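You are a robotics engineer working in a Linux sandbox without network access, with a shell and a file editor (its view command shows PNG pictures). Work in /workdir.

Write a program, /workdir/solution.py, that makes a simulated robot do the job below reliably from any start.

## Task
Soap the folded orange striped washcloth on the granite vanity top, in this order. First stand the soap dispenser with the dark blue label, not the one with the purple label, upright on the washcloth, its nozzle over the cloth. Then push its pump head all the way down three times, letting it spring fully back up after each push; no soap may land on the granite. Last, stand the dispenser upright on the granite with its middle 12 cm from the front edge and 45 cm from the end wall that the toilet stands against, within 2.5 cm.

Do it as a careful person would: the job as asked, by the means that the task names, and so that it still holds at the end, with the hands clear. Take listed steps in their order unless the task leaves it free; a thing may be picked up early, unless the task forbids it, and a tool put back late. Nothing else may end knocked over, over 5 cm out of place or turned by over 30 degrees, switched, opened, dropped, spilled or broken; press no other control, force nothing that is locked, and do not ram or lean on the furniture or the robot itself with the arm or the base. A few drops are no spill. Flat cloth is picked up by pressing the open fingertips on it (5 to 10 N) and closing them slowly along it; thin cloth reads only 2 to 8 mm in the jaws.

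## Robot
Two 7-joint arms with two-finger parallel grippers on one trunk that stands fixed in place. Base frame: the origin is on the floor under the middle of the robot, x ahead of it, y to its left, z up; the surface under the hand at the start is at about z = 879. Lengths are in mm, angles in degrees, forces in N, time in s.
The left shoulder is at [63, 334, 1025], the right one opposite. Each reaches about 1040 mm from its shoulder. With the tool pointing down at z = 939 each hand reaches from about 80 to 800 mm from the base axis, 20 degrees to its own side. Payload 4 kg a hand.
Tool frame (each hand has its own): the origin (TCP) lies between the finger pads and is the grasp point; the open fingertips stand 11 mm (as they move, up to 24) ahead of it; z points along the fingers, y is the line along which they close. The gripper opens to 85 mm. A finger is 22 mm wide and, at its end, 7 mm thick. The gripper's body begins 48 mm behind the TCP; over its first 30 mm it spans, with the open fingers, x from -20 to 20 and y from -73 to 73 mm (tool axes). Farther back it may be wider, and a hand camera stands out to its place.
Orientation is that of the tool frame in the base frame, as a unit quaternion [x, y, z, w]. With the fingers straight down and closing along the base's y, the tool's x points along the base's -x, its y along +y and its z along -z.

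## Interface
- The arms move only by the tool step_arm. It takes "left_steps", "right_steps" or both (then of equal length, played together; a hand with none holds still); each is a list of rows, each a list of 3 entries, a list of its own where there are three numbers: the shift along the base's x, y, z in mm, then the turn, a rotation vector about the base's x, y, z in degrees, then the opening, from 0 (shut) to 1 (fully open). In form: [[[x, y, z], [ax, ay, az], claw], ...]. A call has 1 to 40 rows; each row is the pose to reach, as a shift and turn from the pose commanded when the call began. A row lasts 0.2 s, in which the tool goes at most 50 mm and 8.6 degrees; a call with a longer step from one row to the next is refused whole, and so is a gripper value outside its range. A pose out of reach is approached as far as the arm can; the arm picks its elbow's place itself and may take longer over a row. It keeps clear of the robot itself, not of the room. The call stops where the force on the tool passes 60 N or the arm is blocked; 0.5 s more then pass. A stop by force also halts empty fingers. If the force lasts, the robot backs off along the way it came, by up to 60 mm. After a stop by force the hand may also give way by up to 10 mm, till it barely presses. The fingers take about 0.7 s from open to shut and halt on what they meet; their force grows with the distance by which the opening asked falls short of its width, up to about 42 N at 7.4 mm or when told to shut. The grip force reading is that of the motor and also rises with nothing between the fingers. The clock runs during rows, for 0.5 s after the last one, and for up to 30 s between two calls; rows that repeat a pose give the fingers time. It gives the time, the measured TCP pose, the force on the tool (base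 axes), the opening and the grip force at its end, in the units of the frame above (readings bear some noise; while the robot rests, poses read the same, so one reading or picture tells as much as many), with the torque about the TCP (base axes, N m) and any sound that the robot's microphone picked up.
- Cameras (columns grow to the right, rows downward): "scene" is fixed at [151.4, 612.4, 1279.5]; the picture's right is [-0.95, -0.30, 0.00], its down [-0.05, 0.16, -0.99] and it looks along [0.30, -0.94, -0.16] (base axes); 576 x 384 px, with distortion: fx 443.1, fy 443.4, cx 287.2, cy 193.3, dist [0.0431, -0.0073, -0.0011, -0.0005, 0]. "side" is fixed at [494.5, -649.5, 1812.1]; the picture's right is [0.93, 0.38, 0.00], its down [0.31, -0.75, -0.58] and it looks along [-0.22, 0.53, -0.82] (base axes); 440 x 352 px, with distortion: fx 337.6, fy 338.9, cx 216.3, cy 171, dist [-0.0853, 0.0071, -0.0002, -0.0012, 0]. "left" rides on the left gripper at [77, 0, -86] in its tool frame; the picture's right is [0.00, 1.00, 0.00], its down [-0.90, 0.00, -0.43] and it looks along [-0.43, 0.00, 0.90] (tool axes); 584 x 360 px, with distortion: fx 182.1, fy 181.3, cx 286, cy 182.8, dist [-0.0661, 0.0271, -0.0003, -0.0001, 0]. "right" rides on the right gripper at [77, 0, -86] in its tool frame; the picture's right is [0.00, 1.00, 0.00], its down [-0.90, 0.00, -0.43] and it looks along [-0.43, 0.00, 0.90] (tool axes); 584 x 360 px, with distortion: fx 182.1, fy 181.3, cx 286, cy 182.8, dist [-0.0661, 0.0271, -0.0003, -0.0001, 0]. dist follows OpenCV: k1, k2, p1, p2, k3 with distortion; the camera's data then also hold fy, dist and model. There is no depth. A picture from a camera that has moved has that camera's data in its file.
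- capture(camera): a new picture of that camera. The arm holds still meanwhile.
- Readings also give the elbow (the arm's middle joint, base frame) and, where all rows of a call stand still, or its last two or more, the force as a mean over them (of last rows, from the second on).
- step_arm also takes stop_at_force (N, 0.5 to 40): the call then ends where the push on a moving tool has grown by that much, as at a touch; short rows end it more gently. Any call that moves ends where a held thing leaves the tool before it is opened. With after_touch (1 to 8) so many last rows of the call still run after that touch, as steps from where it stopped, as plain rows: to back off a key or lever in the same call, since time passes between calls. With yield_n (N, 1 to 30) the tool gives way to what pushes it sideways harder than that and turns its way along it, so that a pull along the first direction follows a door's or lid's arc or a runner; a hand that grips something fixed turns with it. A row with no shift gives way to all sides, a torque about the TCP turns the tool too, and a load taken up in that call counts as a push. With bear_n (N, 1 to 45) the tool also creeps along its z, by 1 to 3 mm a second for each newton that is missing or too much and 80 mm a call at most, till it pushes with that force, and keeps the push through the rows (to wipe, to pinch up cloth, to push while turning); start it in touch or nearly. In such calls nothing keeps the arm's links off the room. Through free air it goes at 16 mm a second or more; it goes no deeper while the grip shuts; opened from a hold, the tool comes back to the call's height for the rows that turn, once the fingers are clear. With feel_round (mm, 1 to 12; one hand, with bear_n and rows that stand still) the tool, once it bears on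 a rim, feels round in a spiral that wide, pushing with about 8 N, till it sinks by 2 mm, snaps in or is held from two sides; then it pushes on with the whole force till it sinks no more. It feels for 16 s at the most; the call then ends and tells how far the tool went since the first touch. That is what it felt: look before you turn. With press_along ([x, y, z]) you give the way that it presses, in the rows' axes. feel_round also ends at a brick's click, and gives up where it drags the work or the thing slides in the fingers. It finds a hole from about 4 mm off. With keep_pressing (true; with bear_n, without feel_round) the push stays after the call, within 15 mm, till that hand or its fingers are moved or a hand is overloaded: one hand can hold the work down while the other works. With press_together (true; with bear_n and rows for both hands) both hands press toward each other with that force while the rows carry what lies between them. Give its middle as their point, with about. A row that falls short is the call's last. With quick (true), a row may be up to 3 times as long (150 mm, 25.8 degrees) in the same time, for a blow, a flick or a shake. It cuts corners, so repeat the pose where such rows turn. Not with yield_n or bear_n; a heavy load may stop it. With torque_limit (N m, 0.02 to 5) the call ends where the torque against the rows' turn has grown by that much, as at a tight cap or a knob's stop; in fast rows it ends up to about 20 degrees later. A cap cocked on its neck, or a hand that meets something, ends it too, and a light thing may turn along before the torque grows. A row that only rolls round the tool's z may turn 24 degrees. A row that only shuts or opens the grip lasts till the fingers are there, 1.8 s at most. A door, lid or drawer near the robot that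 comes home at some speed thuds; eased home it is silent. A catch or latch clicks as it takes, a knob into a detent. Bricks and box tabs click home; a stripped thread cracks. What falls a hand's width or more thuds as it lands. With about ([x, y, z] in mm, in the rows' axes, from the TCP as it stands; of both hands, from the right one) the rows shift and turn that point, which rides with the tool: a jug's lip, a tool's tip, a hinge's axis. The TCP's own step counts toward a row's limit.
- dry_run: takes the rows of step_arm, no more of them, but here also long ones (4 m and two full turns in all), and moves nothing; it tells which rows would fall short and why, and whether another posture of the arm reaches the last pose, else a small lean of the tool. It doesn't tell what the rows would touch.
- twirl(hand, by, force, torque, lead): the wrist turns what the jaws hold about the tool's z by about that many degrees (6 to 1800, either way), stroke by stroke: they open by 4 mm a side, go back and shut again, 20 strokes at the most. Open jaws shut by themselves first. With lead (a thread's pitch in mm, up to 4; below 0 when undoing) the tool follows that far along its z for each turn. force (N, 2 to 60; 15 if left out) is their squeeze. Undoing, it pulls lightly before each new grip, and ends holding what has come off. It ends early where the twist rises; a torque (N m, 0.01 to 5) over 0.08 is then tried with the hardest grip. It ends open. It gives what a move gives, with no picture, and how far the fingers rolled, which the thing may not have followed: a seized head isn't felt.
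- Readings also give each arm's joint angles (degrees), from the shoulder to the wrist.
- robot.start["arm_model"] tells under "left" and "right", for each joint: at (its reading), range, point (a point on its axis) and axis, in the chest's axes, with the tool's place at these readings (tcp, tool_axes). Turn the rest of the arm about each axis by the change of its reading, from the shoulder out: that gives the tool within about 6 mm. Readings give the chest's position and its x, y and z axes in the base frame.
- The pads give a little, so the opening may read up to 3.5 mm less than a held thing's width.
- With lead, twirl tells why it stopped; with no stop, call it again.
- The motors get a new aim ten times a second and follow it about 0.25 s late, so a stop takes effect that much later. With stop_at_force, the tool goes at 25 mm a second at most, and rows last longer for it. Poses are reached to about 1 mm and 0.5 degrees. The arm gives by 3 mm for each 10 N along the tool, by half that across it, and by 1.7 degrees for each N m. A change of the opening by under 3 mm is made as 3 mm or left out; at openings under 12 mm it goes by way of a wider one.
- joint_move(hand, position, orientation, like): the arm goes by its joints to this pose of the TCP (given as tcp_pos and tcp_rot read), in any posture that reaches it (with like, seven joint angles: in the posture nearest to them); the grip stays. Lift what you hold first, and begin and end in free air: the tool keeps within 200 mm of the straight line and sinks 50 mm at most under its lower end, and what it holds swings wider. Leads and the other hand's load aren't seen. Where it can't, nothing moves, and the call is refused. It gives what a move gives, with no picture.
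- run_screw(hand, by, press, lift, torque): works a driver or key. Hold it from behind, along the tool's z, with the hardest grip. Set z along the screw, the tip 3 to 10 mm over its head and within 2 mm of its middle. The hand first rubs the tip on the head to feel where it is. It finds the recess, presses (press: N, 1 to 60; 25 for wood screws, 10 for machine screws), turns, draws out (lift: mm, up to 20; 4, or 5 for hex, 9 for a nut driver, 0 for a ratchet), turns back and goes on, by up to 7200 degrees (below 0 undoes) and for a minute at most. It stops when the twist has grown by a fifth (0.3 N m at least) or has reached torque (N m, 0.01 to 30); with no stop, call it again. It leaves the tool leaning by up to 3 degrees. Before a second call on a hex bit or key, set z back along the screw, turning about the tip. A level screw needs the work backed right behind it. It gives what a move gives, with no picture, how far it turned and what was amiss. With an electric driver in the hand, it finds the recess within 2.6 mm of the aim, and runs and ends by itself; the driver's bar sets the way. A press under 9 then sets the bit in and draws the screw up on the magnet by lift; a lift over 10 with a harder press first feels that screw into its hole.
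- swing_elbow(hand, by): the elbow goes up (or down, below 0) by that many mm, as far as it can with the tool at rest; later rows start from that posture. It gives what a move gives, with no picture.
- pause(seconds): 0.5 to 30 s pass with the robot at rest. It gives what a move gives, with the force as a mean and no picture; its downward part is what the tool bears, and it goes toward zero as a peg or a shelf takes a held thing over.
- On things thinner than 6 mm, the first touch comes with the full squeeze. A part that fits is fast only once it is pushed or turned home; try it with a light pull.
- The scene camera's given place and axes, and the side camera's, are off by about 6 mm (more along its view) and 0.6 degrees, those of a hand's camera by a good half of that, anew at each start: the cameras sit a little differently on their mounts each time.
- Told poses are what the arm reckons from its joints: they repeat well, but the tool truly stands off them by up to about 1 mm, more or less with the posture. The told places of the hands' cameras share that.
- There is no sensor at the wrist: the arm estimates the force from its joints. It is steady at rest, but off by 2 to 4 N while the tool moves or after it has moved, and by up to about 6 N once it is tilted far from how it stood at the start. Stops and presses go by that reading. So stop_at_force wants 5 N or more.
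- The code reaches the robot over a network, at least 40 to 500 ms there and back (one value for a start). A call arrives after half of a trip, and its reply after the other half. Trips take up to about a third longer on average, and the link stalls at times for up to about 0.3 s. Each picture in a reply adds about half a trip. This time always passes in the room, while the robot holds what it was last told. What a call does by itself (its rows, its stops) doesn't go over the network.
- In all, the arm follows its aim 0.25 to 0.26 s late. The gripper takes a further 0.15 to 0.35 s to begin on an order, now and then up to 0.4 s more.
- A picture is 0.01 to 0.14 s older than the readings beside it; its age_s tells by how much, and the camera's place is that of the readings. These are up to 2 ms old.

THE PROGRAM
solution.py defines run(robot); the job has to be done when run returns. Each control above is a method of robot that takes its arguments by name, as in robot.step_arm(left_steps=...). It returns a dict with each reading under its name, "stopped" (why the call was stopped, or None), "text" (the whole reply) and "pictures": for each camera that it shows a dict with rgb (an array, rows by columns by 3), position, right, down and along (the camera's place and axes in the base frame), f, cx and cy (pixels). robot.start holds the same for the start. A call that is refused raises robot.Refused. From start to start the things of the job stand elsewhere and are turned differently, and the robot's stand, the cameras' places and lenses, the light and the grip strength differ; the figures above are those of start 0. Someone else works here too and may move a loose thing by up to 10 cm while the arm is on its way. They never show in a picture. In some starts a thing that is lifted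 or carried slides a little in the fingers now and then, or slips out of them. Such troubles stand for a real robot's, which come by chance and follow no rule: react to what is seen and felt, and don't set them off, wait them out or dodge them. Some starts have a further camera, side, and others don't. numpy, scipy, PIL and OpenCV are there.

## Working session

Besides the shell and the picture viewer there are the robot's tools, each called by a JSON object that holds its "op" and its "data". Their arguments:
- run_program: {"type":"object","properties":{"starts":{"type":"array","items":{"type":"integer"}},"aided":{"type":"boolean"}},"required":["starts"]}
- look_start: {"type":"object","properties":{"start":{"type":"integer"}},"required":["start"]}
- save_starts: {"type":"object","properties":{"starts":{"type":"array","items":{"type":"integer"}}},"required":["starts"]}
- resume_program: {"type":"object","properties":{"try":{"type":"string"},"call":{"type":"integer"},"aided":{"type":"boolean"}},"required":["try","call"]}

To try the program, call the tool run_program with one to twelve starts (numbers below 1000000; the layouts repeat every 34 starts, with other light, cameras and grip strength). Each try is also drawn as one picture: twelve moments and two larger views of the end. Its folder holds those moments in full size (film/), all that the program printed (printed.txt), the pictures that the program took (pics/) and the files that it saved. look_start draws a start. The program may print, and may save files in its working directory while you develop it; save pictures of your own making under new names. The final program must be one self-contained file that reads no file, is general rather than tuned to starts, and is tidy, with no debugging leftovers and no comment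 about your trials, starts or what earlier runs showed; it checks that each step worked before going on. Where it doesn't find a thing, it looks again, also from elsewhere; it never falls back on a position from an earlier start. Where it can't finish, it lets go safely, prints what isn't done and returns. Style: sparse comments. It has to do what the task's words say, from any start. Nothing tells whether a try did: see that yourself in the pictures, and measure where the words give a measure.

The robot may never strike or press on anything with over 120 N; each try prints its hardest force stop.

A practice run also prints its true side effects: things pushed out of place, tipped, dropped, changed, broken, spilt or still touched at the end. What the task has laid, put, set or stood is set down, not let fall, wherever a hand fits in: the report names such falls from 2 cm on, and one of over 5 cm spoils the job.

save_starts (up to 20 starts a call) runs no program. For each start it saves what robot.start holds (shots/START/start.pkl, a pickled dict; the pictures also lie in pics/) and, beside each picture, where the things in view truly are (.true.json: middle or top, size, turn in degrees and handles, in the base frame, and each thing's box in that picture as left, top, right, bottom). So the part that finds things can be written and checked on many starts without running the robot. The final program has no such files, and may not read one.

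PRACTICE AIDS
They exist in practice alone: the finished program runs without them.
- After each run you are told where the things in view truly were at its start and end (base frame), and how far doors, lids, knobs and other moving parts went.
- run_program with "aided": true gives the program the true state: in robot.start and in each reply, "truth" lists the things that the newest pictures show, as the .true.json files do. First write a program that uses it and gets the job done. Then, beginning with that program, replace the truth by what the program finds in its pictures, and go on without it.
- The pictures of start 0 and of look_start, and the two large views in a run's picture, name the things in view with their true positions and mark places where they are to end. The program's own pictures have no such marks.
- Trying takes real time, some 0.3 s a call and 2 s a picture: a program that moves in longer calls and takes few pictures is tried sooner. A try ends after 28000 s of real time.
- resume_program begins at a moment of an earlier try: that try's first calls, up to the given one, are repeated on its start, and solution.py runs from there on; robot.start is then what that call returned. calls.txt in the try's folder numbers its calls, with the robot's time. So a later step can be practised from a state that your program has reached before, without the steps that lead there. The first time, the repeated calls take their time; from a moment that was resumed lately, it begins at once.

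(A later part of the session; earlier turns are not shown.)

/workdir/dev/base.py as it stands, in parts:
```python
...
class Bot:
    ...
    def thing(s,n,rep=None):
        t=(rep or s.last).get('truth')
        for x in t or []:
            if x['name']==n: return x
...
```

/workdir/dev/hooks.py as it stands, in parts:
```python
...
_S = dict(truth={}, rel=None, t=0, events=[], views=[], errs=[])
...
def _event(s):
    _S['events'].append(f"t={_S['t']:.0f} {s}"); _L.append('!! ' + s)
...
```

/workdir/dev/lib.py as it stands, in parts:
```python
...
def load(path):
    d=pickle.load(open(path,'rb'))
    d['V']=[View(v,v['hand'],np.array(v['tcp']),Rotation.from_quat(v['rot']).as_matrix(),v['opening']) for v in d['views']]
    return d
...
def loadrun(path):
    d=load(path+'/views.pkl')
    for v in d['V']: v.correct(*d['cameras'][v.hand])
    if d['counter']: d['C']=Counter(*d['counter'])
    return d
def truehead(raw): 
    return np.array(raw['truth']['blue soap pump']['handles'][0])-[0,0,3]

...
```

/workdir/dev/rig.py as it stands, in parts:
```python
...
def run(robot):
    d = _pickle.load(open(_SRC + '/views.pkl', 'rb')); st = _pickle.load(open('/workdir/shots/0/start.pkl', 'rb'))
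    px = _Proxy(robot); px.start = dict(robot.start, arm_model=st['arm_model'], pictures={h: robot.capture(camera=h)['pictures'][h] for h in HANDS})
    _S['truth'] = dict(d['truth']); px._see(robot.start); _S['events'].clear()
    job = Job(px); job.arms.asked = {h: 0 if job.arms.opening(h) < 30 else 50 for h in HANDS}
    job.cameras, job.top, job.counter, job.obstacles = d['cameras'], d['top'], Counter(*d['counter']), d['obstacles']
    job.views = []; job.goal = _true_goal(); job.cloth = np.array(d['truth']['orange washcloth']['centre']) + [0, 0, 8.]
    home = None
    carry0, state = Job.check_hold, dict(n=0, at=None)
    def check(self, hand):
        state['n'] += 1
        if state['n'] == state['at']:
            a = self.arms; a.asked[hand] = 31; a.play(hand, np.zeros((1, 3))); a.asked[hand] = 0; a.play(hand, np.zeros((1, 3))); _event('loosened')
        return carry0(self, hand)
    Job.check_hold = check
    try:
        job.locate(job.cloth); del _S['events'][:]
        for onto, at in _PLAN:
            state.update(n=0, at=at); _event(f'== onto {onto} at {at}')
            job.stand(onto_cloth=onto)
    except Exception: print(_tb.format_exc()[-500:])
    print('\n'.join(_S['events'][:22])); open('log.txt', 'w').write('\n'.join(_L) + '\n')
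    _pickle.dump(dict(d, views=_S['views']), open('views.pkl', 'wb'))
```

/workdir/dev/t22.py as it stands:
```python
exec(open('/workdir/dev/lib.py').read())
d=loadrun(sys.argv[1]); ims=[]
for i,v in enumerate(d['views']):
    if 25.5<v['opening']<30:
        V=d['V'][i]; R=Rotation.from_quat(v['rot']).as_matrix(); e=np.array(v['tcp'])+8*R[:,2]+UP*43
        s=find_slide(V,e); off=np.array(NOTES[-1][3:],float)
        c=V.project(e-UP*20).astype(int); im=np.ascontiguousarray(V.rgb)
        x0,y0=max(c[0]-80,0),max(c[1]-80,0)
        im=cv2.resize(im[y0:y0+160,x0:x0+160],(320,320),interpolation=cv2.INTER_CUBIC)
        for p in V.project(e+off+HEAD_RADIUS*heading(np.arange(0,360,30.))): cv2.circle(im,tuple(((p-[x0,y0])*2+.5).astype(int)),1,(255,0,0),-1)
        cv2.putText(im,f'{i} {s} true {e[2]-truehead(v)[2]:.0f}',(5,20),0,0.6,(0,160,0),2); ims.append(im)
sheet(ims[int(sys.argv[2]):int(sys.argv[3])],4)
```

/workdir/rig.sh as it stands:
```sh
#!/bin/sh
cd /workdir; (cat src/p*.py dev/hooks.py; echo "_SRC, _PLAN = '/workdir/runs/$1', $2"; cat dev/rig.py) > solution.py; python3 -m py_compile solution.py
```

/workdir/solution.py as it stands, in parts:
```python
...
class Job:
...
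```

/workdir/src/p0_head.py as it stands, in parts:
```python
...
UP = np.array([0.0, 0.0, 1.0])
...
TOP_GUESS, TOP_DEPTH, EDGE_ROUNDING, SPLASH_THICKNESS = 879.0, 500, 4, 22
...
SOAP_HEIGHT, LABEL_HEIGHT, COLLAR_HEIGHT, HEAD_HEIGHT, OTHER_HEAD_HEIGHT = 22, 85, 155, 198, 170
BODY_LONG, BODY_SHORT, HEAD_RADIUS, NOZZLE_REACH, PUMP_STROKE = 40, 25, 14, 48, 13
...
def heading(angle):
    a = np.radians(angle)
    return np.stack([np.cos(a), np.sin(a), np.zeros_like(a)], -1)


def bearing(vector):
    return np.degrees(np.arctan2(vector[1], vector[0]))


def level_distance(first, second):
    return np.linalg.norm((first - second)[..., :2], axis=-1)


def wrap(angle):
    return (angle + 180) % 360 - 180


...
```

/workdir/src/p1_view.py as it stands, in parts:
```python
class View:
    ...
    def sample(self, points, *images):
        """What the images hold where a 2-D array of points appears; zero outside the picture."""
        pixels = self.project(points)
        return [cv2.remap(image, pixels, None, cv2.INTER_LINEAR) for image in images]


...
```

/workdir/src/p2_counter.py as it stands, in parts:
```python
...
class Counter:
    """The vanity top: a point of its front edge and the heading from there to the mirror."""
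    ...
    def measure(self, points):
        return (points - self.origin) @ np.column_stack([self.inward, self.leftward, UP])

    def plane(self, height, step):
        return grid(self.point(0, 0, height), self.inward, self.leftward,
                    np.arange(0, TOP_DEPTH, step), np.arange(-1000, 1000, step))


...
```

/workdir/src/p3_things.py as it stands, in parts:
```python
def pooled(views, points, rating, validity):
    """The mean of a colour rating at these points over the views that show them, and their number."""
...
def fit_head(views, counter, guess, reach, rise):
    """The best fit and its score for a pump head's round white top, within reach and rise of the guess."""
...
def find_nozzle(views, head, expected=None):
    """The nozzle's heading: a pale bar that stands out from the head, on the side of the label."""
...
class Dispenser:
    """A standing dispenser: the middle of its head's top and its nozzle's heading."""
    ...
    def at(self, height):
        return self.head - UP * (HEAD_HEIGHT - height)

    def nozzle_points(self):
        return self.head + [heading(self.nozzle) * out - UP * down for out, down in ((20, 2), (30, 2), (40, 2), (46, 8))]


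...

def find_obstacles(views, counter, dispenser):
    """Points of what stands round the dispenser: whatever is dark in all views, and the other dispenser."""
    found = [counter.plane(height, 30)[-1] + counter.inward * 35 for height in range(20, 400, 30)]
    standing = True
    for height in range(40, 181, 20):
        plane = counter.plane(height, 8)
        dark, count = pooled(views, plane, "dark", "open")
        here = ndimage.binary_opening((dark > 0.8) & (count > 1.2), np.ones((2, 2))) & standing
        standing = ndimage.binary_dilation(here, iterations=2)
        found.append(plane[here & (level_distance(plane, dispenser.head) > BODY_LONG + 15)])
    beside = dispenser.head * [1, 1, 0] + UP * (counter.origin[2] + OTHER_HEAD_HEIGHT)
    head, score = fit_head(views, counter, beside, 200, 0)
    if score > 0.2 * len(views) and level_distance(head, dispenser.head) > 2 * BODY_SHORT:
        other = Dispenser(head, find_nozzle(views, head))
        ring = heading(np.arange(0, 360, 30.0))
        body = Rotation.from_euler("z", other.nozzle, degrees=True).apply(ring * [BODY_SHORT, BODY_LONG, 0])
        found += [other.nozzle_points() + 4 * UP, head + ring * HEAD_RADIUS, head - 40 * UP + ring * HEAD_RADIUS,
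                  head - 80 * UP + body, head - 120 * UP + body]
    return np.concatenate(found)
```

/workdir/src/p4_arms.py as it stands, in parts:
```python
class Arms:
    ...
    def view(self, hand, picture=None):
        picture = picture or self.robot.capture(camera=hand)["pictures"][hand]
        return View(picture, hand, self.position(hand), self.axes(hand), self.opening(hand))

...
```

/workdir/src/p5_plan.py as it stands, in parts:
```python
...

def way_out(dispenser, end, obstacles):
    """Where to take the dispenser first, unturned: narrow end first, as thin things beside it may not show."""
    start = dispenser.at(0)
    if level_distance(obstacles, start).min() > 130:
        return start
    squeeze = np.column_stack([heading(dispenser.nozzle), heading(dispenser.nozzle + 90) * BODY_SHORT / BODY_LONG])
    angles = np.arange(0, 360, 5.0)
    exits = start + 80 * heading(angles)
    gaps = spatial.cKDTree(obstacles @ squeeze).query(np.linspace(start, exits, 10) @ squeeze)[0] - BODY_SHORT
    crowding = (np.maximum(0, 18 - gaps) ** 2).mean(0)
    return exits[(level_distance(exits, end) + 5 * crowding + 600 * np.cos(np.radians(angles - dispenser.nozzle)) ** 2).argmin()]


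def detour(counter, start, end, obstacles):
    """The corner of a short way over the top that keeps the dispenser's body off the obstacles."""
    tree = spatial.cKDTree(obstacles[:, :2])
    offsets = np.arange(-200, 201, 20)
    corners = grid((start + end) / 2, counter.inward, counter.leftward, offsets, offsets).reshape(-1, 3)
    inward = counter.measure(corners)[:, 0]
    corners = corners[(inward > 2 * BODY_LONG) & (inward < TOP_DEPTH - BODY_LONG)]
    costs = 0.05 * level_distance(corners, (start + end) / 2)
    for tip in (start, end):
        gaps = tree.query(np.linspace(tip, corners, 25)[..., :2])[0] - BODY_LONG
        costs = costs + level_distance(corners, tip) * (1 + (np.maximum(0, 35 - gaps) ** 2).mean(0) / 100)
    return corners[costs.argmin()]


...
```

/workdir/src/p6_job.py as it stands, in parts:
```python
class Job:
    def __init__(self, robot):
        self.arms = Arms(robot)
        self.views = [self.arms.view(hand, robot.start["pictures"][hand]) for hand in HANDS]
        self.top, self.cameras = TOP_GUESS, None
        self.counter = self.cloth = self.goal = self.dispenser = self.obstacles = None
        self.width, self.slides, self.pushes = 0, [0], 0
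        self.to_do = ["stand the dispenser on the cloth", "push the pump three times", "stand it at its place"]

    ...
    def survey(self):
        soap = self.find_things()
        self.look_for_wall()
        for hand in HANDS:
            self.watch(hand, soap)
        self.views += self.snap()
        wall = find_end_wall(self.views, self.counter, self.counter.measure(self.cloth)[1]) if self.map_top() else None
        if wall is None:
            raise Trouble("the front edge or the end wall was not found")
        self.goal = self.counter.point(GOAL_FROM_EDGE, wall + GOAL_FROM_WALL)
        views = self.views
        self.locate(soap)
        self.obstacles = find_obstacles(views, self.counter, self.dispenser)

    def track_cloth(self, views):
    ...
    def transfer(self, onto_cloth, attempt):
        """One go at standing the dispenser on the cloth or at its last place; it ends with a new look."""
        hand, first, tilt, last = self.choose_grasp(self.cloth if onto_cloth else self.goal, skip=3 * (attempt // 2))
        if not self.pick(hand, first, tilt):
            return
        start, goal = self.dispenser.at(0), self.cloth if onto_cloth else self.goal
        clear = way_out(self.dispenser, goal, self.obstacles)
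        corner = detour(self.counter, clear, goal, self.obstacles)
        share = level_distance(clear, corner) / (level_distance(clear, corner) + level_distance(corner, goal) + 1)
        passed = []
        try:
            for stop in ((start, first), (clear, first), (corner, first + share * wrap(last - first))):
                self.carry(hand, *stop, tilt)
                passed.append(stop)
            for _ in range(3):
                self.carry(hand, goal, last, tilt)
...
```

```bash
cd /workdir && python3 - <<'E'
p='src/p3_things.py'; s=open(p).read()
s=s[:s.index("def find_obstacles(")]+'''def find_dark_things(views, counter, dispenser):
    """Points of whatever stands on the top and is dark in all views, apart from the dispenser."""
    found, standing = [], True
    for height in range(40, 181, 20):
        plane = counter.plane(height, 8)
        dark, count = pooled(views, plane, "dark", "open")
        here = ndimage.binary_opening((dark > 0.8) & (count > 1.2), np.ones((2, 2))) & standing
        standing = ndimage.binary_dilation(here, iterations=2)
        found.append(plane[here & (level_distance(plane, dispenser.head) > BODY_LONG + 15)])
    return np.concatenate(found)


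def find_neighbour(views, counter, dispenser):
    """Points of the other dispenser, if it stands near."""
    beside = dispenser.head * [1, 1, 0] + UP * (counter.origin[2] + OTHER_HEAD_HEIGHT)
    head, score = fit_head(views, counter, beside, 200, 0)
    if score < 0.2 * len(views) or level_distance(head, dispenser.head) < 2 * BODY_SHORT:
        return np.zeros((0, 3))
    neighbour = Dispenser(head, find_nozzle(views, head))
    ring = heading(np.arange(0, 360, 30.0))
    body = Rotation.from_euler("z", neighbour.nozzle, degrees=True).apply(ring * [BODY_SHORT, BODY_LONG, 0])
    return np.concatenate([neighbour.nozzle_points() + 4 * UP, head + ring * HEAD_RADIUS,
                           head - 40 * UP + ring * HEAD_RADIUS, head - 80 * UP + body, head - 120 * UP + body])
'''
open(p,'w').write(s)
p='src/p2_counter.py'; s=open(p).read()
k='''                    np.arange(0, TOP_DEPTH, step), np.arange(-1000, 1000, step))
'''
s=s.replace(k,k+'''
    def mirror(self):
        return np.concatenate([self.plane(height, 30)[-1] + self.inward * 35 for height in range(20, 400, 30)])
''');open(p,'w').write(s)
p='src/p5_plan.py'; s=open(p).read()
old=s[s.index("def way_out("):s.index("def detour(")]
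new='''def way_out(dispenser, end, obstacles, dark_things):
    """The first two stops of the dispenser, unturned: it leaves a tight place narrow end first."""
    start, ahead = dispenser.at(0), heading(dispenser.nozzle)
    if level_distance(obstacles, start).min() > 130:
        return start, start
    squeeze = np.column_stack([ahead, heading(dispenser.nozzle + 90) * BODY_SHORT / BODY_LONG])
    tree = spatial.cKDTree(obstacles @ squeeze)
    # Thin parts, such as a tap's lever, may reach out unseen from the nearest dark thing.
    nearest = min(dark_things, key=lambda point: level_distance(point, start), default=start)
    aside = start - 8 * ahead * np.sign((nearest - start) @ ahead)
    if tree.query(aside @ squeeze)[0] > BODY_SHORT + 14:
        start = aside
    angles = np.arange(0, 360, 5.0)
    exits = start + 80 * heading(angles)
    gaps = tree.query(np.linspace(start, exits, 10) @ squeeze)[0] - BODY_SHORT
    crowding = (np.maximum(0, 18 - gaps) ** 2).mean(0)
    broadside = (heading(angles) @ ahead) ** 2
    return start, exits[(level_distance(exits, end) + 5 * crowding + 600 * broadside).argmin()]


'''
open(p,'w').write(s.replace(old,new))
p='src/p6_job.py'; s=open(p).read()
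s=s.replace("self.counter = self.cloth = self.goal = self.dispenser = self.obstacles = None","self.counter = self.cloth = self.goal = self.dispenser = self.dark_things = self.obstacles = None")
s=s.replace("""        self.obstacles = find_obstacles(views, self.counter, self.dispenser)
""","""        self.dark_things = find_dark_things(views, self.counter, self.dispenser)
        neighbour = find_neighbour(views, self.counter, self.dispenser)
        self.obstacles = np.concatenate([self.counter.mirror(), self.dark_things, neighbour])
""")
s=s.replace("""        start, goal = self.dispenser.at(0), self.cloth if onto_cloth else self.goal
        clear = way_out(self.dispenser, goal, self.obstacles)
""","""        goal = self.cloth if onto_cloth else self.goal
        start, clear = way_out(self.dispenser, goal, self.obstacles, self.dark_things)
""")
open(p,'w').write(s)
s=open('dev/rig.py').read()
s=s.replace("    home = None\n","    m = job.counter.measure(job.obstacles); job.dark_things = job.obstacles[(abs(m[:, 2] / 20 - np.round(m[:, 2] / 20)) < 1e-6) & (m[:, 0] < TOP_DEPTH)]\n"); open('dev/rig.py','w').write(s)
E
cat > dev/t28.py <<'E'
exec(open('/workdir/dev/lib.py').read())
for r in sorted(glob.glob('runs/01[579]_*/views.pkl')+glob.glob('runs/028*/views.pkl')):
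    d=pickle.load(open(r,'rb')); O=d['obstacles']; C=Counter(*d['counter'])
    T={}; [T.update({k:x for k,x in v['truth'].items() if k not in T}) for v in d['views']]; b=T['blue soap bottle']
    D=Dispenser(np.array(b['centre'])*[1,1,0]+UP*(879+198),b['yaw']-90.)
    m=C.measure(O); dark=O[(abs(m[:,2]/20-np.round(m[:,2]/20))<1e-6)&(m[:,0]<TOP_DEPTH)]
    s,c=way_out(D,d['cloth'],O,dark); sq=np.column_stack([heading(D.nozzle), heading(D.nozzle + 90) * BODY_SHORT / BODY_LONG])
    gap=spatial.cKDTree(O@sq).query(np.linspace(s,c,10)@sq)[0]-BODY_SHORT
    print(r[5:-10],b['centre'][:2],'lilac',T.get('lilac soap pump',{}).get('centre'),'aside',((s-D.at(0))@heading(D.nozzle)).round(),'exit',wrap(bearing(c-s)-D.nozzle).round(),'gap',gap.min().round())
E
python3 dev/t28.py; ./build.sh
```

```text
1129 solution.pyTraceback (most recent call last):
  File "/workdir/dev/t28.py", line 7, in <module>
    s,c=way_out(D,d['cloth'],O,dark); sq=np.column_stack([heading(D.nozzle), heading(D.nozzle + 90) * BODY_SHORT / BODY_LONG])
                  ~^^^^^^^^^
KeyError: 'cloth'
```

```bash
cd /workdir && sed -i "s/d\['cloth'\]/np.array(T['orange washcloth']['centre'])/" dev/t28.py && python3 dev/t28.py
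```

```text
015_start68 [429.0, 40.0] lilac [684.0, 29.0, 1044.0] aside 0.0 exit -125.0 gap 138.0
015_start69 [458.0, 87.0] lilac [684.0, 79.0, 1044.0] aside 0.0 exit -125.0 gap 114.0
015_start70 [633.0, 210.0] lilac [684.0, 79.0, 1044.0] aside -8.0 exit 89.0 gap 55.0
015_start71 [770.0, 251.0] lilac [923.0, 398.0, 1044.0] aside 8.0 exit 90.0 gap 101.0
015_start72 [682.0, 176.0] lilac [684.0, 79.0, 1044.0] aside -8.0 exit 85.0 gap 18.0
015_start73 [634.0, 217.0] lilac [684.0, 79.0, 1044.0] aside -8.0 exit 88.0 gap 53.0
015_start74 [633.0, 169.0] lilac [684.0, 29.0, 1044.0] aside -8.0 exit 90.0 gap 53.0
015_start75 [652.0, 115.0] lilac [684.0, 29.0, 1044.0] aside -8.0 exit 90.0 gap 20.0
017_start105 [770.0, 251.0] lilac [923.0, 398.0, 1044.0] aside 8.0 exit 90.0 gap 99.0
017_start72 [682.0, 176.0] lilac [684.0, 79.0, 1044.0] aside -8.0 exit 85.0 gap 18.0
017_start76 [702.0, 115.0] lilac [734.0, 29.0, 1044.0] aside -8.0 exit 90.0 gap 21.0
017_start77 [652.0, 165.0] lilac [684.0, 79.0, 1044.0] aside -8.0 exit 90.0 gap 22.0
017_start78 [652.0, 115.0] lilac [684.0, 29.0, 1044.0] aside -8.0 exit 90.0 gap 20.0
017_start79 [702.0, 115.0] lilac [734.0, 29.0, 1044.0] aside -8.0 exit 90.0 gap 20.0
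017_start80 [652.0, 165.0] lilac [684.0, 79.0, 1044.0] aside -8.0 exit 90.0 gap 22.0
017_start81 [652.0, 115.0] lilac [684.0, 29.0, 1044.0] aside -8.0 exit 90.0 gap 20.0
019_start102 [429.0, 40.0] lilac [684.0, 29.0, 1044.0] aside 0.0 exit -125.0 gap 97.0
019_start103 [458.0, 87.0] lilac [684.0, 79.0, 1044.0] aside 0.0 exit -125.0 gap 115.0
019_start104 [633.0, 210.0] lilac [684.0, 79.0, 1044.0] aside -8.0 exit 89.0 gap 51.0
019_start107 [634.0, 217.0] lilac [684.0, 79.0, 1044.0] aside -8.0 exit 88.0 gap 51.0
019_start207 [770.0, 251.0] lilac [923.0, 398.0, 1044.0] aside 8.0 exit 90.0 gap 98.0
019_start86 [652.0, 165.0] lilac [684.0, 79.0, 1044.0] aside -8.0 exit 90.0 gap 20.0
028_start140 [682.0, 176.0] lilac [684.0, 79.0, 1044.0] aside -8.0 exit 85.0 gap 17.0
028_start241 [770.0, 251.0] lilac [923.0, 398.0, 1044.0] aside 8.0 exit 90.0 gap 99.0
028_start37 [770.0, 251.0] lilac [923.0, 398.0, 1044.0] aside 8.0 exit 90.0 gap 104.0
028_start85 [652.0, 165.0] lilac [684.0, 79.0, 1044.0] aside -8.0 exit 90.0 gap 20.0
028_start87 [652.0, 165.0] lilac [684.0, 79.0, 1044.0] aside -8.0 exit 90.0 gap 21.0
028_start88 [652.0, 165.0] lilac [684.0, 79.0, 1044.0] aside -8.0 exit 90.0 gap 19.0
```

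```bash
cd /workdir && cat > dev/rig2.py <<'E'

# ---- test rig: a stale belief, as if the dispenser had been moved ----
_survey0, _push0 = Job.survey, Job.choose_push
def _survey(self):
    _survey0(self); self.dispenser.head = self.dispenser.head + self.counter.inward * -70 + self.counter.leftward * 40; _event('belief shifted')
def _push(self, worker):
    if not _S.get('shifted'):
        _S['shifted'] = True; self.dispenser.head = self.dispenser.head + [45, -50, 0]; _event('belief shifted')
    return _push0(self, worker)
Job.survey, Job.choose_push = _survey, _push
E
cat src/p*.py dev/hooks.py dev/rig2.py > solution.py
```

```text
(no output)
```

{"op": "run_program", "data": {"starts": [140,174,37], "aided": true}}

```text
start 140: the program ran to its end; ended at 244 s after 186 calls; force stops 0; side effects: none; picture: runs/032_start140/film.png
truly, at the start (base frame, mm): blue soap bottle middle [682.0, 176.0, 961.0], turned -145.0 degrees; orange washcloth middle [335.0, -73.0, 890.0], its own corners [[425.0, 29.0, 882.0], [409.0, 32.0, 887.0], [409.0, 35.0, 893.0], [426.0, 13.0, 897.0]], 27% lying open; blue soap pump middle [678.0, 181.0, 1072.0], slid to -0.0 (shut 0.0, open 13.0); vanity top top [390.0, -330.0, 879.0], turned 180.0 degrees; lilac soap pump middle [684.0, 79.0, 1044.0], slid to -0.0 (shut 0.0, open 13.0); tall plastic cup middle [615.0, -26.0, 963.0], turned -125.0 degrees
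truly, at the end (base frame, mm): blue soap bottle middle [352.0, -301.0, 961.0], turned -165.0 degrees; orange washcloth middle [335.0, -73.0, 890.0], its own corners [[425.0, 29.0, 882.0], [409.0, 32.0, 887.0], [409.0, 35.0, 893.0], [426.0, 12.0, 897.0]], 27% lying open; blue soap pump middle [350.0, -293.0, 1072.0], slid to -0.0 (shut 0.0, open 13.0); vanity top top [390.0, -330.0, 879.0], turned 180.0 degrees; paper towel roll middle [534.0, -514.0, 1023.0], turned 180.0 degrees; paper towel stand middle [534.0, -514.0, 1040.0], turned -145.0 degrees; tall plastic cup middle [615.0, -26.0, 963.0], turned -125.0 degrees; lilac soap pump middle [684.0, 79.0, 1044.0], slid to -0.0 (shut 0.0, open 13.0)
truly, parts that move: blue soap pump slides from 0 (shut) to 13 (open) mm: -0 at the start, -0 to 13 on the way, -0 at the end; lilac soap pump slides from 0 (shut) to 13 (open) mm: -0 at the start, -0 to -0 on the way, -0 at the end; cold faucet handle turns from 0 (shut) to 75 (open) degrees: 0.1 at the start, 0.1 to 0.1 on the way, 0.1 at the end; bathroom spray trigger turns from 0 (shut) to 22 (open) degrees: -0 at the start, -0 to -0 on the way, -0 at the end; hot faucet handle turns from 0 (shut) to 75 (open) degrees: 0 at the start, 0 to 0 on the way, 0 at the end; sink drain lift rod slides from 0 (shut) to 24 (open) mm: -0 at the start, -0 to -0 on the way, -0 at the end; glass spray trigger turns from 0 (shut) to 22 (open) degrees: -0 at the start, -0 to -0 on the way, -0 at the end; wipes tub lid turns from 0 (shut) to 120 (open) degrees: -0 at the start, -0 to -0 on the way, -0 at the end
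Done: the cloth is soaped and the dispenser stands at its place.
plans ['r55/40/54', 'r49/40/44', 'r44/40/47', 'r47/40/47'] r44/0 cpu 15 mem 319 trust [1.0, 1.0] goal [3, -1, 1] end [2.0, -1.0] maxerr [2.8, 2.7, 3.0, 4.7] bottoms 3 at 30N max 52N still [0.1, 0.1] held [0.2, -36.7]
t=36 belief shifted
t=97 belief shifted
t=104 not still there
t=205 slide [-1.0, 5.0, -38.0, -11.0, 8.0]
t=216 moved blue soap bottle [-9.0, -6.0, -4.0] yaw -163.0>-164.0 tilt 0

start 174: the program ran to its end; ended at 224 s after 165 calls; force stops 0; side effects: none; picture: runs/032_start174/film.png
truly, at the start (base frame, mm): blue soap bottle middle [682.0, 176.0, 961.0], turned -145.0 degrees; orange washcloth middle [335.0, -73.0, 890.0], its own corners [[425.0, 29.0, 882.0], [409.0, 32.0, 887.0], [409.0, 35.0, 893.0], [426.0, 13.0, 897.0]], 27% lying open; blue soap pump middle [678.0, 181.0, 1072.0], slid to -0.0 (shut 0.0, open 13.0); vanity top top [390.0, -330.0, 879.0], turned 180.0 degrees; wipes tub lid middle [457.0, 727.0, 1094.0], turned to -0.0 degrees (shut 0.0, open 120.0); bathroom spray trigger middle [544.0, 618.0, 1087.0], turned to -0.0 degrees (shut 0.0, open 22.0); wipes tub middle [458.0, 727.0, 984.0], turned -80.0 degrees; bathroom spray middle [563.0, 650.0, 1009.0], turned -30.0 degrees; glass spray trigger middle [662.0, 664.0, 1115.0], turned to -0.0 degrees (shut 0.0, open 22.0); tall plastic cup middle [615.0, -26.0, 963.0], turned -125.0 degrees
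truly, at the end (base frame, mm): blue soap bottle middle [351.0, -299.0, 961.0], turned -147.0 degrees; orange washcloth middle [335.0, -73.0, 890.0], its own corners [[425.0, 29.0, 882.0], [409.0, 32.0, 887.0], [409.0, 35.0, 893.0], [426.0, 12.0, 897.0]], 27% lying open; blue soap pump middle [347.0, -292.0, 1072.0], slid to -0.0 (shut 0.0, open 13.0); vanity top top [390.0, -330.0, 879.0], turned 180.0 degrees; paper towel roll middle [534.0, -514.0, 1023.0], turned 180.0 degrees; paper towel stand middle [534.0, -514.0, 1040.0], turned -145.0 degrees; lilac soap pump middle [684.0, 79.0, 1044.0], slid to -0.0 (shut 0.0, open 13.0); cold faucet handle middle [677.0, 262.0, 944.0], turned to 0.1 degrees (shut 0.0, open 75.0)
truly, parts that move: blue soap pump slides from 0 (shut) to 13 (open) mm: -0 at the start, -0 to 13 on the way, -0 at the end; wipes tub lid turns from 0 (shut) to 120 (open) degrees: -0 at the start, -0 to -0 on the way, -0 at the end; bathroom spray trigger turns from 0 (shut) to 22 (open) degrees: -0 at the start, -0 to -0 on the way, -0 at the end; glass spray trigger turns from 0 (shut) to 22 (open) degrees: -0 at the start, -0 to -0 on the way, -0 at the end; lilac soap pump slides from 0 (shut) to 13 (open) mm: -0 at the start, -0 to -0 on the way, -0 at the end; cold faucet handle turns from 0 (shut) to 75 (open) degrees: 0.1 at the start, 0.1 to 0.1 on the way, 0.1 at the end; hot faucet handle turns from 0 (shut) to 75 (open) degrees: 0 at the start, 0 to 0 on the way, 0 at the end; sink drain lift rod slides from 0 (shut) to 24 (open) mm: -0 at the start, -0 to -0 on the way, -0 at the end
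Done: the cloth is soaped and the dispenser stands at its place.
plans ['r55/40/54', 'r49/40/44', 'r44/40/47'] r44/0 cpu 13 mem 315 trust [1.0, 1.0] goal [0, 1, 2] end [1.0, 1.0] maxerr [2.2, 4.0, 3.0, 4.4] bottoms 3 at 26N max 46N still [0.2, 0.1] held [0.5, -4.0]
t=35 belief shifted
t=95 belief shifted
t=102 not still there

start 37: the program ran to its end; ended at 224 s after 168 calls; force stops 0; side effects: none; picture: runs/032_start37/film.png
truly, at the start (base frame, mm): blue soap bottle middle [770.0, 251.0, 961.0], turned -100.0 degrees; orange washcloth middle [783.0, 44.0, 890.0], its own corners [[775.0, 179.0, 882.0], [762.0, 171.0, 887.0], [759.0, 173.0, 893.0], [787.0, 169.0, 897.0]], 27% lying open; blue soap pump middle [762.0, 252.0, 1072.0], slid to -0.0 (shut 0.0, open 13.0); vanity top top [1004.0, -99.0, 879.0], turned -135.0 degrees
truly, at the end (base frame, mm): blue soap bottle middle [958.0, -112.0, 961.0], turned -165.0 degrees; orange washcloth middle [783.0, 44.0, 890.0], its own corners [[775.0, 179.0, 882.0], [761.0, 171.0, 887.0], [759.0, 172.0, 893.0], [787.0, 168.0, 897.0]], 27% lying open; blue soap pump middle [956.0, -104.0, 1072.0], slid to -0.0 (shut 0.0, open 13.0); vanity top top [1004.0, -99.0, 879.0], turned -135.0 degrees; lilac soap pump middle [923.0, 398.0, 1044.0], slid to -0.0 (shut 0.0, open 13.0); tall plastic cup middle [948.0, 275.0, 963.0], turned -80.0 degrees
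truly, parts that move: blue soap pump slides from 0 (shut) to 13 (open) mm: -0 at the start, -0 to 6.8 on the way, -0 at the end; bathroom spray trigger turns from 0 (shut) to 22 (open) degrees: -0 at the start, -0 to -0 on the way, -0 at the end; hot faucet handle turns from 0 (shut) to 75 (open) degrees: 0 at the start, 0 to 0 on the way, 0 at the end; glass spray trigger turns from 0 (shut) to 22 (open) degrees: -0 at the start, -0 to -0 on the way, -0 at the end; wipes tub lid turns from 0 (shut) to 120 (open) degrees: -0 at the start, -0 to -0 on the way, -0 at the end; cold faucet handle turns from 0 (shut) to 75 (open) degrees: 0 at the start, 0 to 0 on the way, 0 at the end; sink drain lift rod slides from 0 (shut) to 24 (open) mm: -0 at the start, -0 to -0 on the way, -0 at the end; lilac soap pump slides from 0 (shut) to 13 (open) mm: -0 at the start, -0 to -0 on the way, -0 at the end
Done: the cloth is soaped and the dispenser stands at its place.
plans ['r72/55/28', 'r60/65/28', 'r48/55/14'] r28/45 cpu 13 mem 313 trust [0.93, 0.68] goal [4, -3, 1] end [3.0, -6.0] maxerr [4.0, 5.9, 4.0, 5.2] bottoms 0 at 32N max 20N still [0.1, 0.5] held [0.3, -5.3]
t=43 had to look again
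t=43 belief shifted
t=85 belief shifted
t=97 not still there
t=129 moved blue soap bottle [-3.0, -2.0, 5.0] yaw -131.0>-131.0 tilt 0
t=175 moved blue soap bottle [-3.0, -2.0, 5.0] yaw -131.0>-131.0 tilt 0
t=224 had to look again
```

```bash
cd /workdir && grep -v capture runs/032_start140/log.txt | sed 's/q=\[[^]]*\]//' | awk '/t=20[0-9]\./{on=1} on' | head -50 | cut -c1-150; python3 dev/t22.py runs/032_start140 20 28
```

```text
151 step_arm right t=201.4 p=[322.8, -196.3, 1088.0] F=[1.1, 1.4, 0.1] o=26.3/35.7  
> check_hold ['right'] 
   slid 3 0.88 0 -2 -3 true 2.9
153 step_arm right t=203.3 p=[332.5, -233.3, 1088.6] F=[2.7, 0.6, -1.4] o=26.3/35.7  
> check_hold ['right'] 
   slid 3 0.86 0 -1 -3 true 2.5
155 step_arm right t=205.4 p=[340.4, -269.1, 1087.8] F=[1.6, 1.0, -1.2] o=27.4/35.8  
!! slide [-1.0, 5.0, -38.0, -11.0, 8.0]
> check_hold ['right'] 
   slid 7 0.21 0 2 -7 true 39.7
157 step_arm right t=207.3 p=[349.6, -305.2, 1093.8] F=[2.3, 0.5, -0.3] o=27.4/35.5  
> check_hold ['right'] 
   slid 4 0.21 3 0 -4 true 40.7
> set_down ['right'] 
159 step_arm right t=209.9 p=[350.1, -305.1, 1084.8] F=[0.7, 0.0, 3.6] o=27.4/35.7   the force on the tool changed by as muc
160 step_arm right t=211.4 p=[349.8, -305.4, 1084.5] F=[2.2, 0.7, 6.3] o=27.4/35.7   the force on the tool changed by as muc
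> let_go ['right'] 
161 step_arm right t=213.9 p=[350.1, -305.5, 1084.7] F=[2.7, 0.9, 1.1] o=50.4/0.1  
   released [342.0, -294.0, 965.0] -163.00 7
162 step_arm right t=215.8 p=[308.4, -347.9, 1150.7] F=[2.5, 0.9, -0.5] o=50.4/0.0  
!! moved blue soap bottle [-9.0, -6.0, -4.0] yaw -163.0>-164.0 tilt 0
> locate [[353.0, -302.0, 923.0]] 
   cloth 1.03
   cloth 1.03
   soap 0.39
   head 1.09 334.28 -299.84 1079.02
   nozzle 106.00 1.90 0.40
   ERR head 1.28 0.16 2.02 nozzle 0.00 cloth 3.27 1.92
> choose_grasp [[353.0, -301.0, 880.0]] {'skip': 0}
> watch ['left', [334.0, -300.0, 881.0], [353.0, -301.0, 880.0]] 
166 step_arm left t=220.3 p=[343.8, -0.9, 1240.4] F=[2.3, 0.5, 0.8] o=50.4/0.1  
   grasp right 47.29 40 46.52
> pick ['right', 47.0, 40] 
168 step_arm right t=221.7 p=[292.1, -345.5, 1110.4] F=[2.1, 0.5, 0.6] o=50.4/0.1  
> locate [[334.0, -300.0, 881.0]] 
   cloth 1.03
   cloth 1.03
   soap 0.34
   head 1.52 335.27 -300.60 1077.60
   nozzle 106.00 1.92 0.20
   ERR head 2.27 -0.60 0.60 nozzle 0.00 cloth 3.69 2.51
171 step_arm right t=225.1 p=[331.7, -304.7, 1041.0] F=[1.5, 0.4, 0.7] o=50.4/0.0  
172 step_arm right t=227.2 p=[331.5, -304.9, 1041.4] F=[1.6, 0.3, 0.5] o=26.6/35.8  
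   rel 5.30 1.48 -80.40 148.64 0.00
> carry ['right', [335.0, -301.0, 880.0], 47.0, 40] 
173 step_arm right t=228.8 p=[331.8, -303.7, 1085.4] F=[1.3, 0.7, -2.9] o=26.6/35.9  
> check_hold ['right'] 
   slid 0 0.85 0 -1 0 true 1.3
> carry ['right', [335.0, -301.0, 880.0], 47.0, 40] 
175 step_arm right t=230.3 p=[332.2, -305.0, 1086.4] F=[0.1, 1.0, -0.8] o=26.6/35.8  
```

View /workdir/pics/a.png

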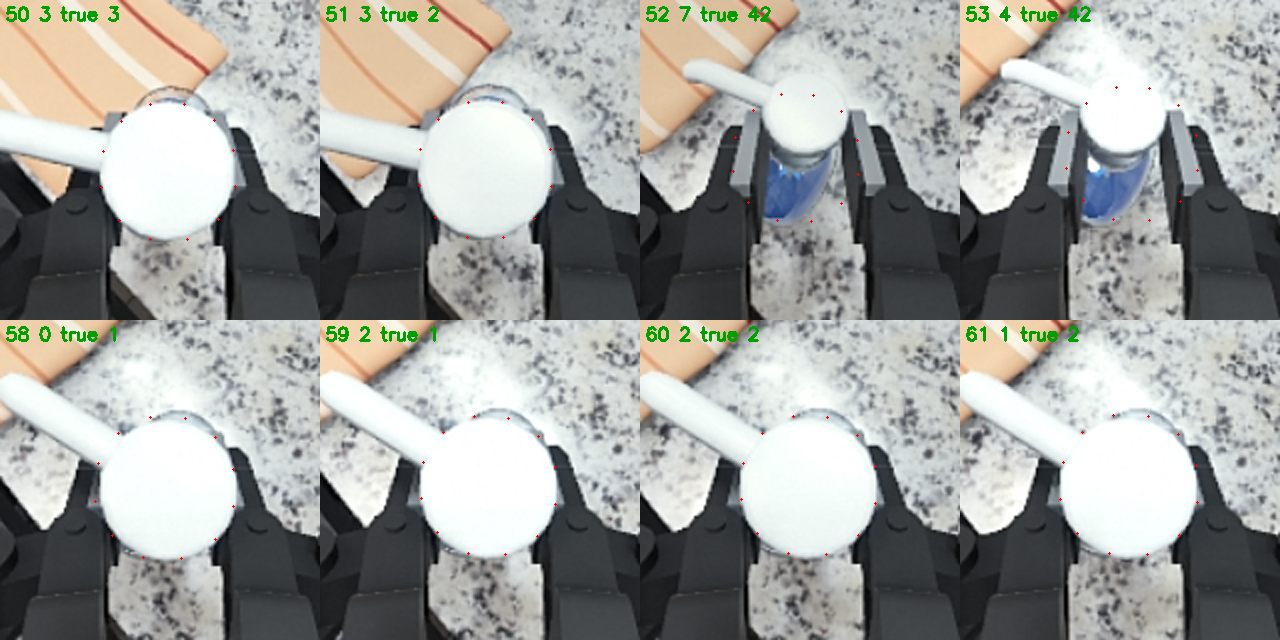

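```bash
cd /workdir && python3 - <<'E'
exec(open('/workdir/dev/lib.py').read())
d=loadrun('runs/032_start140')
for i in (51,52,53):
    v=d['views'][i]; view=d['V'][i]; R=Rotation.from_quat(v['rot']).as_matrix(); head=np.array(v['tcp'])+8*R[:,2]+UP*43
    print('true offset',truehead(v)-head)
    offsets = np.reshape(np.mgrid[-12:13, -12:13, -50:1], (3, -1)).T
    rim, shade = heading(np.arange(0, 360, 15.0)), np.log(view.grey + 15)
    rings = np.array([np.concatenate([view.sample(head + o[:, None] + rim * radius, shade)[0] for o in np.array_split(offsets,2)]) for radius in HEAD_RADIUS + 0.4 - 2.4 * np.arange(5)])
    steps = np.tanh(abs(np.diff(rings, axis=0)) / 0.15).mean(2)
    s=steps[0] - steps[1:].mean(0) + 0.7 * rings[1:].mean((0, 2)); un=0.04 * np.maximum(0, np.linalg.norm(offsets[:, :2], axis=1) - 3) - 0.003 * offsets[:, 2]
    for lo,hi in ((0,10),(10,30),(30,43),(43,50)):
        m=(-offsets[:,2]>=lo)&(-offsets[:,2]<=hi)
        for name,t in (('raw',s),('pen',s-un)):
            k=np.flatnonzero(m)[t[m].argmax()]; print('  ',lo,hi,name,offsets[k],t[k].round(2),steps[:,k],rings[1:,k].mean().round(2))
E
```

```text
true offset [-1.07  0.63 -2.45]
   0 10 raw [ 0 -1 -3] 4.74 [0.91 0.08 0.03 0.05] 5.55
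   0 10 pen [ 0 -1 -3] 4.73 [0.91 0.08 0.03 0.05] 5.55
   10 30 raw [  0  -2 -10] 4.37 [0.52 0.03 0.03 0.04] 5.55
   10 30 pen [  0  -2 -10] 4.34 [0.52 0.03 0.03 0.04] 5.55
   30 43 raw [  4  -6 -30] 4.22 [0.39 0.12 0.03 0.03] 5.55
   30 43 pen [  2   4 -30] 4.05 [0.34 0.05 0.03 0.03] 5.56
   43 50 raw [  3   7 -47] 4.18 [0.34 0.1  0.02 0.03] 5.56
   43 50 pen [  1   6 -43] 3.9 [0.3  0.03 0.03 0.03] 5.56
true offset [ 10.04  11.38 -41.67]
   0 10 raw [ 12  11 -10] 4.34 [0.73 0.37 0.17 0.13] 5.48
   0 10 pen [12 10 -2] 3.82 [0.82 0.49 0.24 0.15] 5.44
   10 30 raw [ 12  12 -13] 4.38 [0.74 0.3  0.13 0.16] 5.49
   10 30 pen [ 12  12 -13] 3.78 [0.74 0.3  0.13 0.16] 5.49
   30 43 raw [ 12  11 -43] 4.45 [0.65 0.16 0.04 0.02] 5.53
   30 43 pen [ 12  10 -43] 3.8 [0.66 0.22 0.04 0.03] 5.53
   43 50 raw [ 12  11 -49] 4.48 [0.67 0.13 0.04 0.03] 5.54
   43 50 pen [ 12  11 -46] 3.81 [0.67 0.13 0.04 0.03] 5.54
true offset [  9.82  11.48 -41.68]
   0 10 raw [10 12 -7] 4.37 [0.69 0.33 0.23 0.06] 5.54
   0 10 pen [10 12 -7] 3.84 [0.69 0.33 0.23 0.06] 5.54
   10 30 raw [ 11  11 -30] 4.47 [0.64 0.21 0.01 0.01] 5.59
   10 30 pen [ 11  11 -30] 3.88 [0.64 0.21 0.01 0.01] 5.59
   30 43 raw [ 12  11 -35] 4.53 [0.66 0.1  0.01 0.01] 5.59
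   30 43 pen [ 12  11 -35] 3.89 [0.66 0.1  0.01 0.01] 5.59
   43 50 raw [ 12  11 -46] 4.52 [0.62 0.02 0.01 0.01] 5.6
   43 50 pen [ 11  11 -43] 3.87 [0.62 0.08 0.01 0.01] 5.59
```

```bash
cd /workdir && cat > dev/t23.py <<'E'
exec(open('/workdir/dev/lib.py').read())
offsets = np.reshape(np.mgrid[-8:20, -5:6, 0:47], (3, -1)).T
def feats(view, head, az):
    rim, shade = heading(np.arange(0, 360, 15.0)), np.log(view.grey + 15)
    o = offsets @ [heading(az), heading(az + 90), -UP]
    rings = np.array([view.sample(head + o[:, None] + rim * radius, shade)[0] for radius in HEAD_RADIUS + 0.4 - 2.4 * np.arange(5)])
    steps = np.tanh(abs(np.diff(rings, axis=0)) / 0.15).mean(2)
    return np.array([steps[0], steps[1:].mean(0), rings[1:].mean((0, 2))-5], np.float16)
out=[]
for r in sorted(glob.glob('runs/01[789]_*/views.pkl')+glob.glob('runs/02[2-8]_*/views.pkl')+glob.glob('runs/03[1-9]_*/views.pkl')):
    r=r[:-10]; d=loadrun(r); last=None
    for i,v in enumerate(d['views']):
        if 25.5<v['opening']<30: 
            R=Rotation.from_quat(v['rot']).as_matrix(); e=np.array(v['tcp'])+8*R[:,2]+UP*43; az=bearing(R[:,1])+90
            t=np.array([heading(az),heading(az+90),-UP])@(truehead(v)-e)
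            out.append((r,i,t,feats(d['V'][i],e,az)))
            if t[2]>8 and (last is None or abs(t-last).max()>3): print(r,i,t.round(),round(np.degrees(np.arccos(-R[2,2])))); last=t
T=np.array([o[2] for o in out]); print('no slide',T[T[:,2]<8].min(0),T[T[:,2]<8].max(0))
pickle.dump(out,open('/tmp/feats.pkl','wb'))
E
time python3 dev/t23.py; cat > dev/t24.py <<'E'
import pickle,numpy as np,itertools
out=pickle.load(open('/tmp/feats.pkl','rb'))
f,sd,dn = np.reshape(np.mgrid[-8:20, -5:6, 0:47], (3, -1))
def ev(w,un):
    m=[]
    for r,i,t,F in out:
        s=np.array(w,np.float32)@F.astype(np.float32)-un; good=abs(dn-np.clip(t[2],0,46))<=9
        m.append((round(float(s[good].max()-s[~good].max()),2),r[5:],i,round(t[2]),int(dn[s.argmax()])))
    return sorted(m)
for g in (0.2,0.35):
  for q in (0,.002,.003):
    un=0.04*(np.maximum(0,np.maximum(f-3-g*dn,-3-f))+np.maximum(0,abs(sd)-3))+q*dn
    m=ev([1,-1,.7],un); print(g,q,sum(x[0]<0 for x in m),'still',[x for x in m if x[3]<8][:4],'\n    slid',[x for x in m if x[3]>=8][:5])
E
python3 dev/t24.py
```

```text
runs/017_start78 28 [ 2. -0. 39.] 40
runs/018_start82 35 [-0. -0.  9.] 40
runs/019_start207 51 [ 3. -0.  8.] 65
runs/022_start103 10 [ 6. -0. 27.] 40
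runs/022_start103 32 [-3. -1. 46.] 36
runs/022_start103 75 [ 1. -1. 28.] 35
runs/022_start103 87 [ 0. -1. 46.] 35
runs/025_start207 9 [2. 0. 8.] 80
runs/027_start207 28 [-7. -0. 44.] 55
runs/031_start275 37 [0. 1. 9.] 55
runs/032_start140 52 [15.  1. 42.] 40
no slide [-3.44 -6.49 -3.33] [3.69 2.18 7.87]
0.2 0 3 still [(-0.04, '018_start83', 13, 0, 37), (-0.02, '028_start37', 26, 2, 33), (-0.02, '028_start37', 29, 2, 36), (0.0, '028_start37', 27, 1, 0)] 
    slid [(0.06, '022_start103', 94, 45, 46), (0.06, '022_start103', 96, 45, 46), (0.09, '022_start103', 93, 45, 46), (0.1, '022_start103', 17, 28, 31), (0.1, '022_start103', 36, 46, 44)]
0.2 0.002 0 still [(0.03, '018_start83', 13, 0, 1), (0.04, '032_start140', 17, 0, 0), (0.05, '028_start37', 26, 2, 0), (0.05, '028_start37', 29, 2, 0)] 
    slid [(0.04, '022_start103', 94, 45, 46), (0.04, '022_start103', 96, 45, 46), (0.07, '022_start103', 93, 45, 46), (0.08, '022_start103', 17, 28, 31), (0.08, '022_start103', 36, 46, 44)]
0.2 0.003 0 still [(0.05, '032_start140', 17, 0, 0), (0.07, '018_start83', 13, 0, 1), (0.07, '032_start37', 45, 5, 0), (0.08, '019_start104', 13, -1, 0)] 
    slid [(0.03, '022_start103', 94, 45, 46), (0.03, '022_start103', 96, 45, 46), (0.06, '022_start103', 17, 28, 30), (0.06, '022_start103', 93, 45, 46), (0.07, '022_start103', 36, 46, 44)]
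0.35 0 3 still [(-0.04, '018_start83', 13, 0, 37), (-0.02, '028_start37', 26, 2, 33), (-0.02, '028_start37', 29, 2, 36), (0.0, '028_start37', 27, 1, 0)] 
    slid [(0.06, '022_start103', 94, 45, 46), (0.06, '022_start103', 96, 45, 46), (0.09, '022_start103', 93, 45, 46), (0.09, '032_start140', 53, 42, 45), (0.1, '022_start103', 16, 28, 29)]
0.35 0.002 0 still [(0.03, '018_start83', 13, 0, 1), (0.04, '032_start140', 17, 0, 0), (0.05, '028_start37', 26, 2, 0), (0.05, '028_start37', 29, 2, 0)] 
    slid [(0.04, '022_start103', 94, 45, 46), (0.04, '022_start103', 96, 45, 46), (0.07, '022_start103', 93, 45, 46), (0.07, '032_start140', 53, 42, 43), (0.08, '022_start103', 16, 28, 28)]
0.35 0.003 0 still [(0.05, '032_start140', 17, 0, 0), (0.07, '018_start83', 13, 0, 1), (0.07, '032_start37', 45, 5, 0), (0.08, '019_start104', 13, -1, 0)] 
    slid [(0.03, '022_start103', 94, 45, 46), (0.03, '022_start103', 96, 45, 46), (0.06, '022_start103', 17, 28, 30), (0.06, '022_start103', 93, 45, 46), (0.06, '032_start140', 53, 42, 43)]
real	1m7.460s
user	1m7.511s
sys	0m2.189s
```

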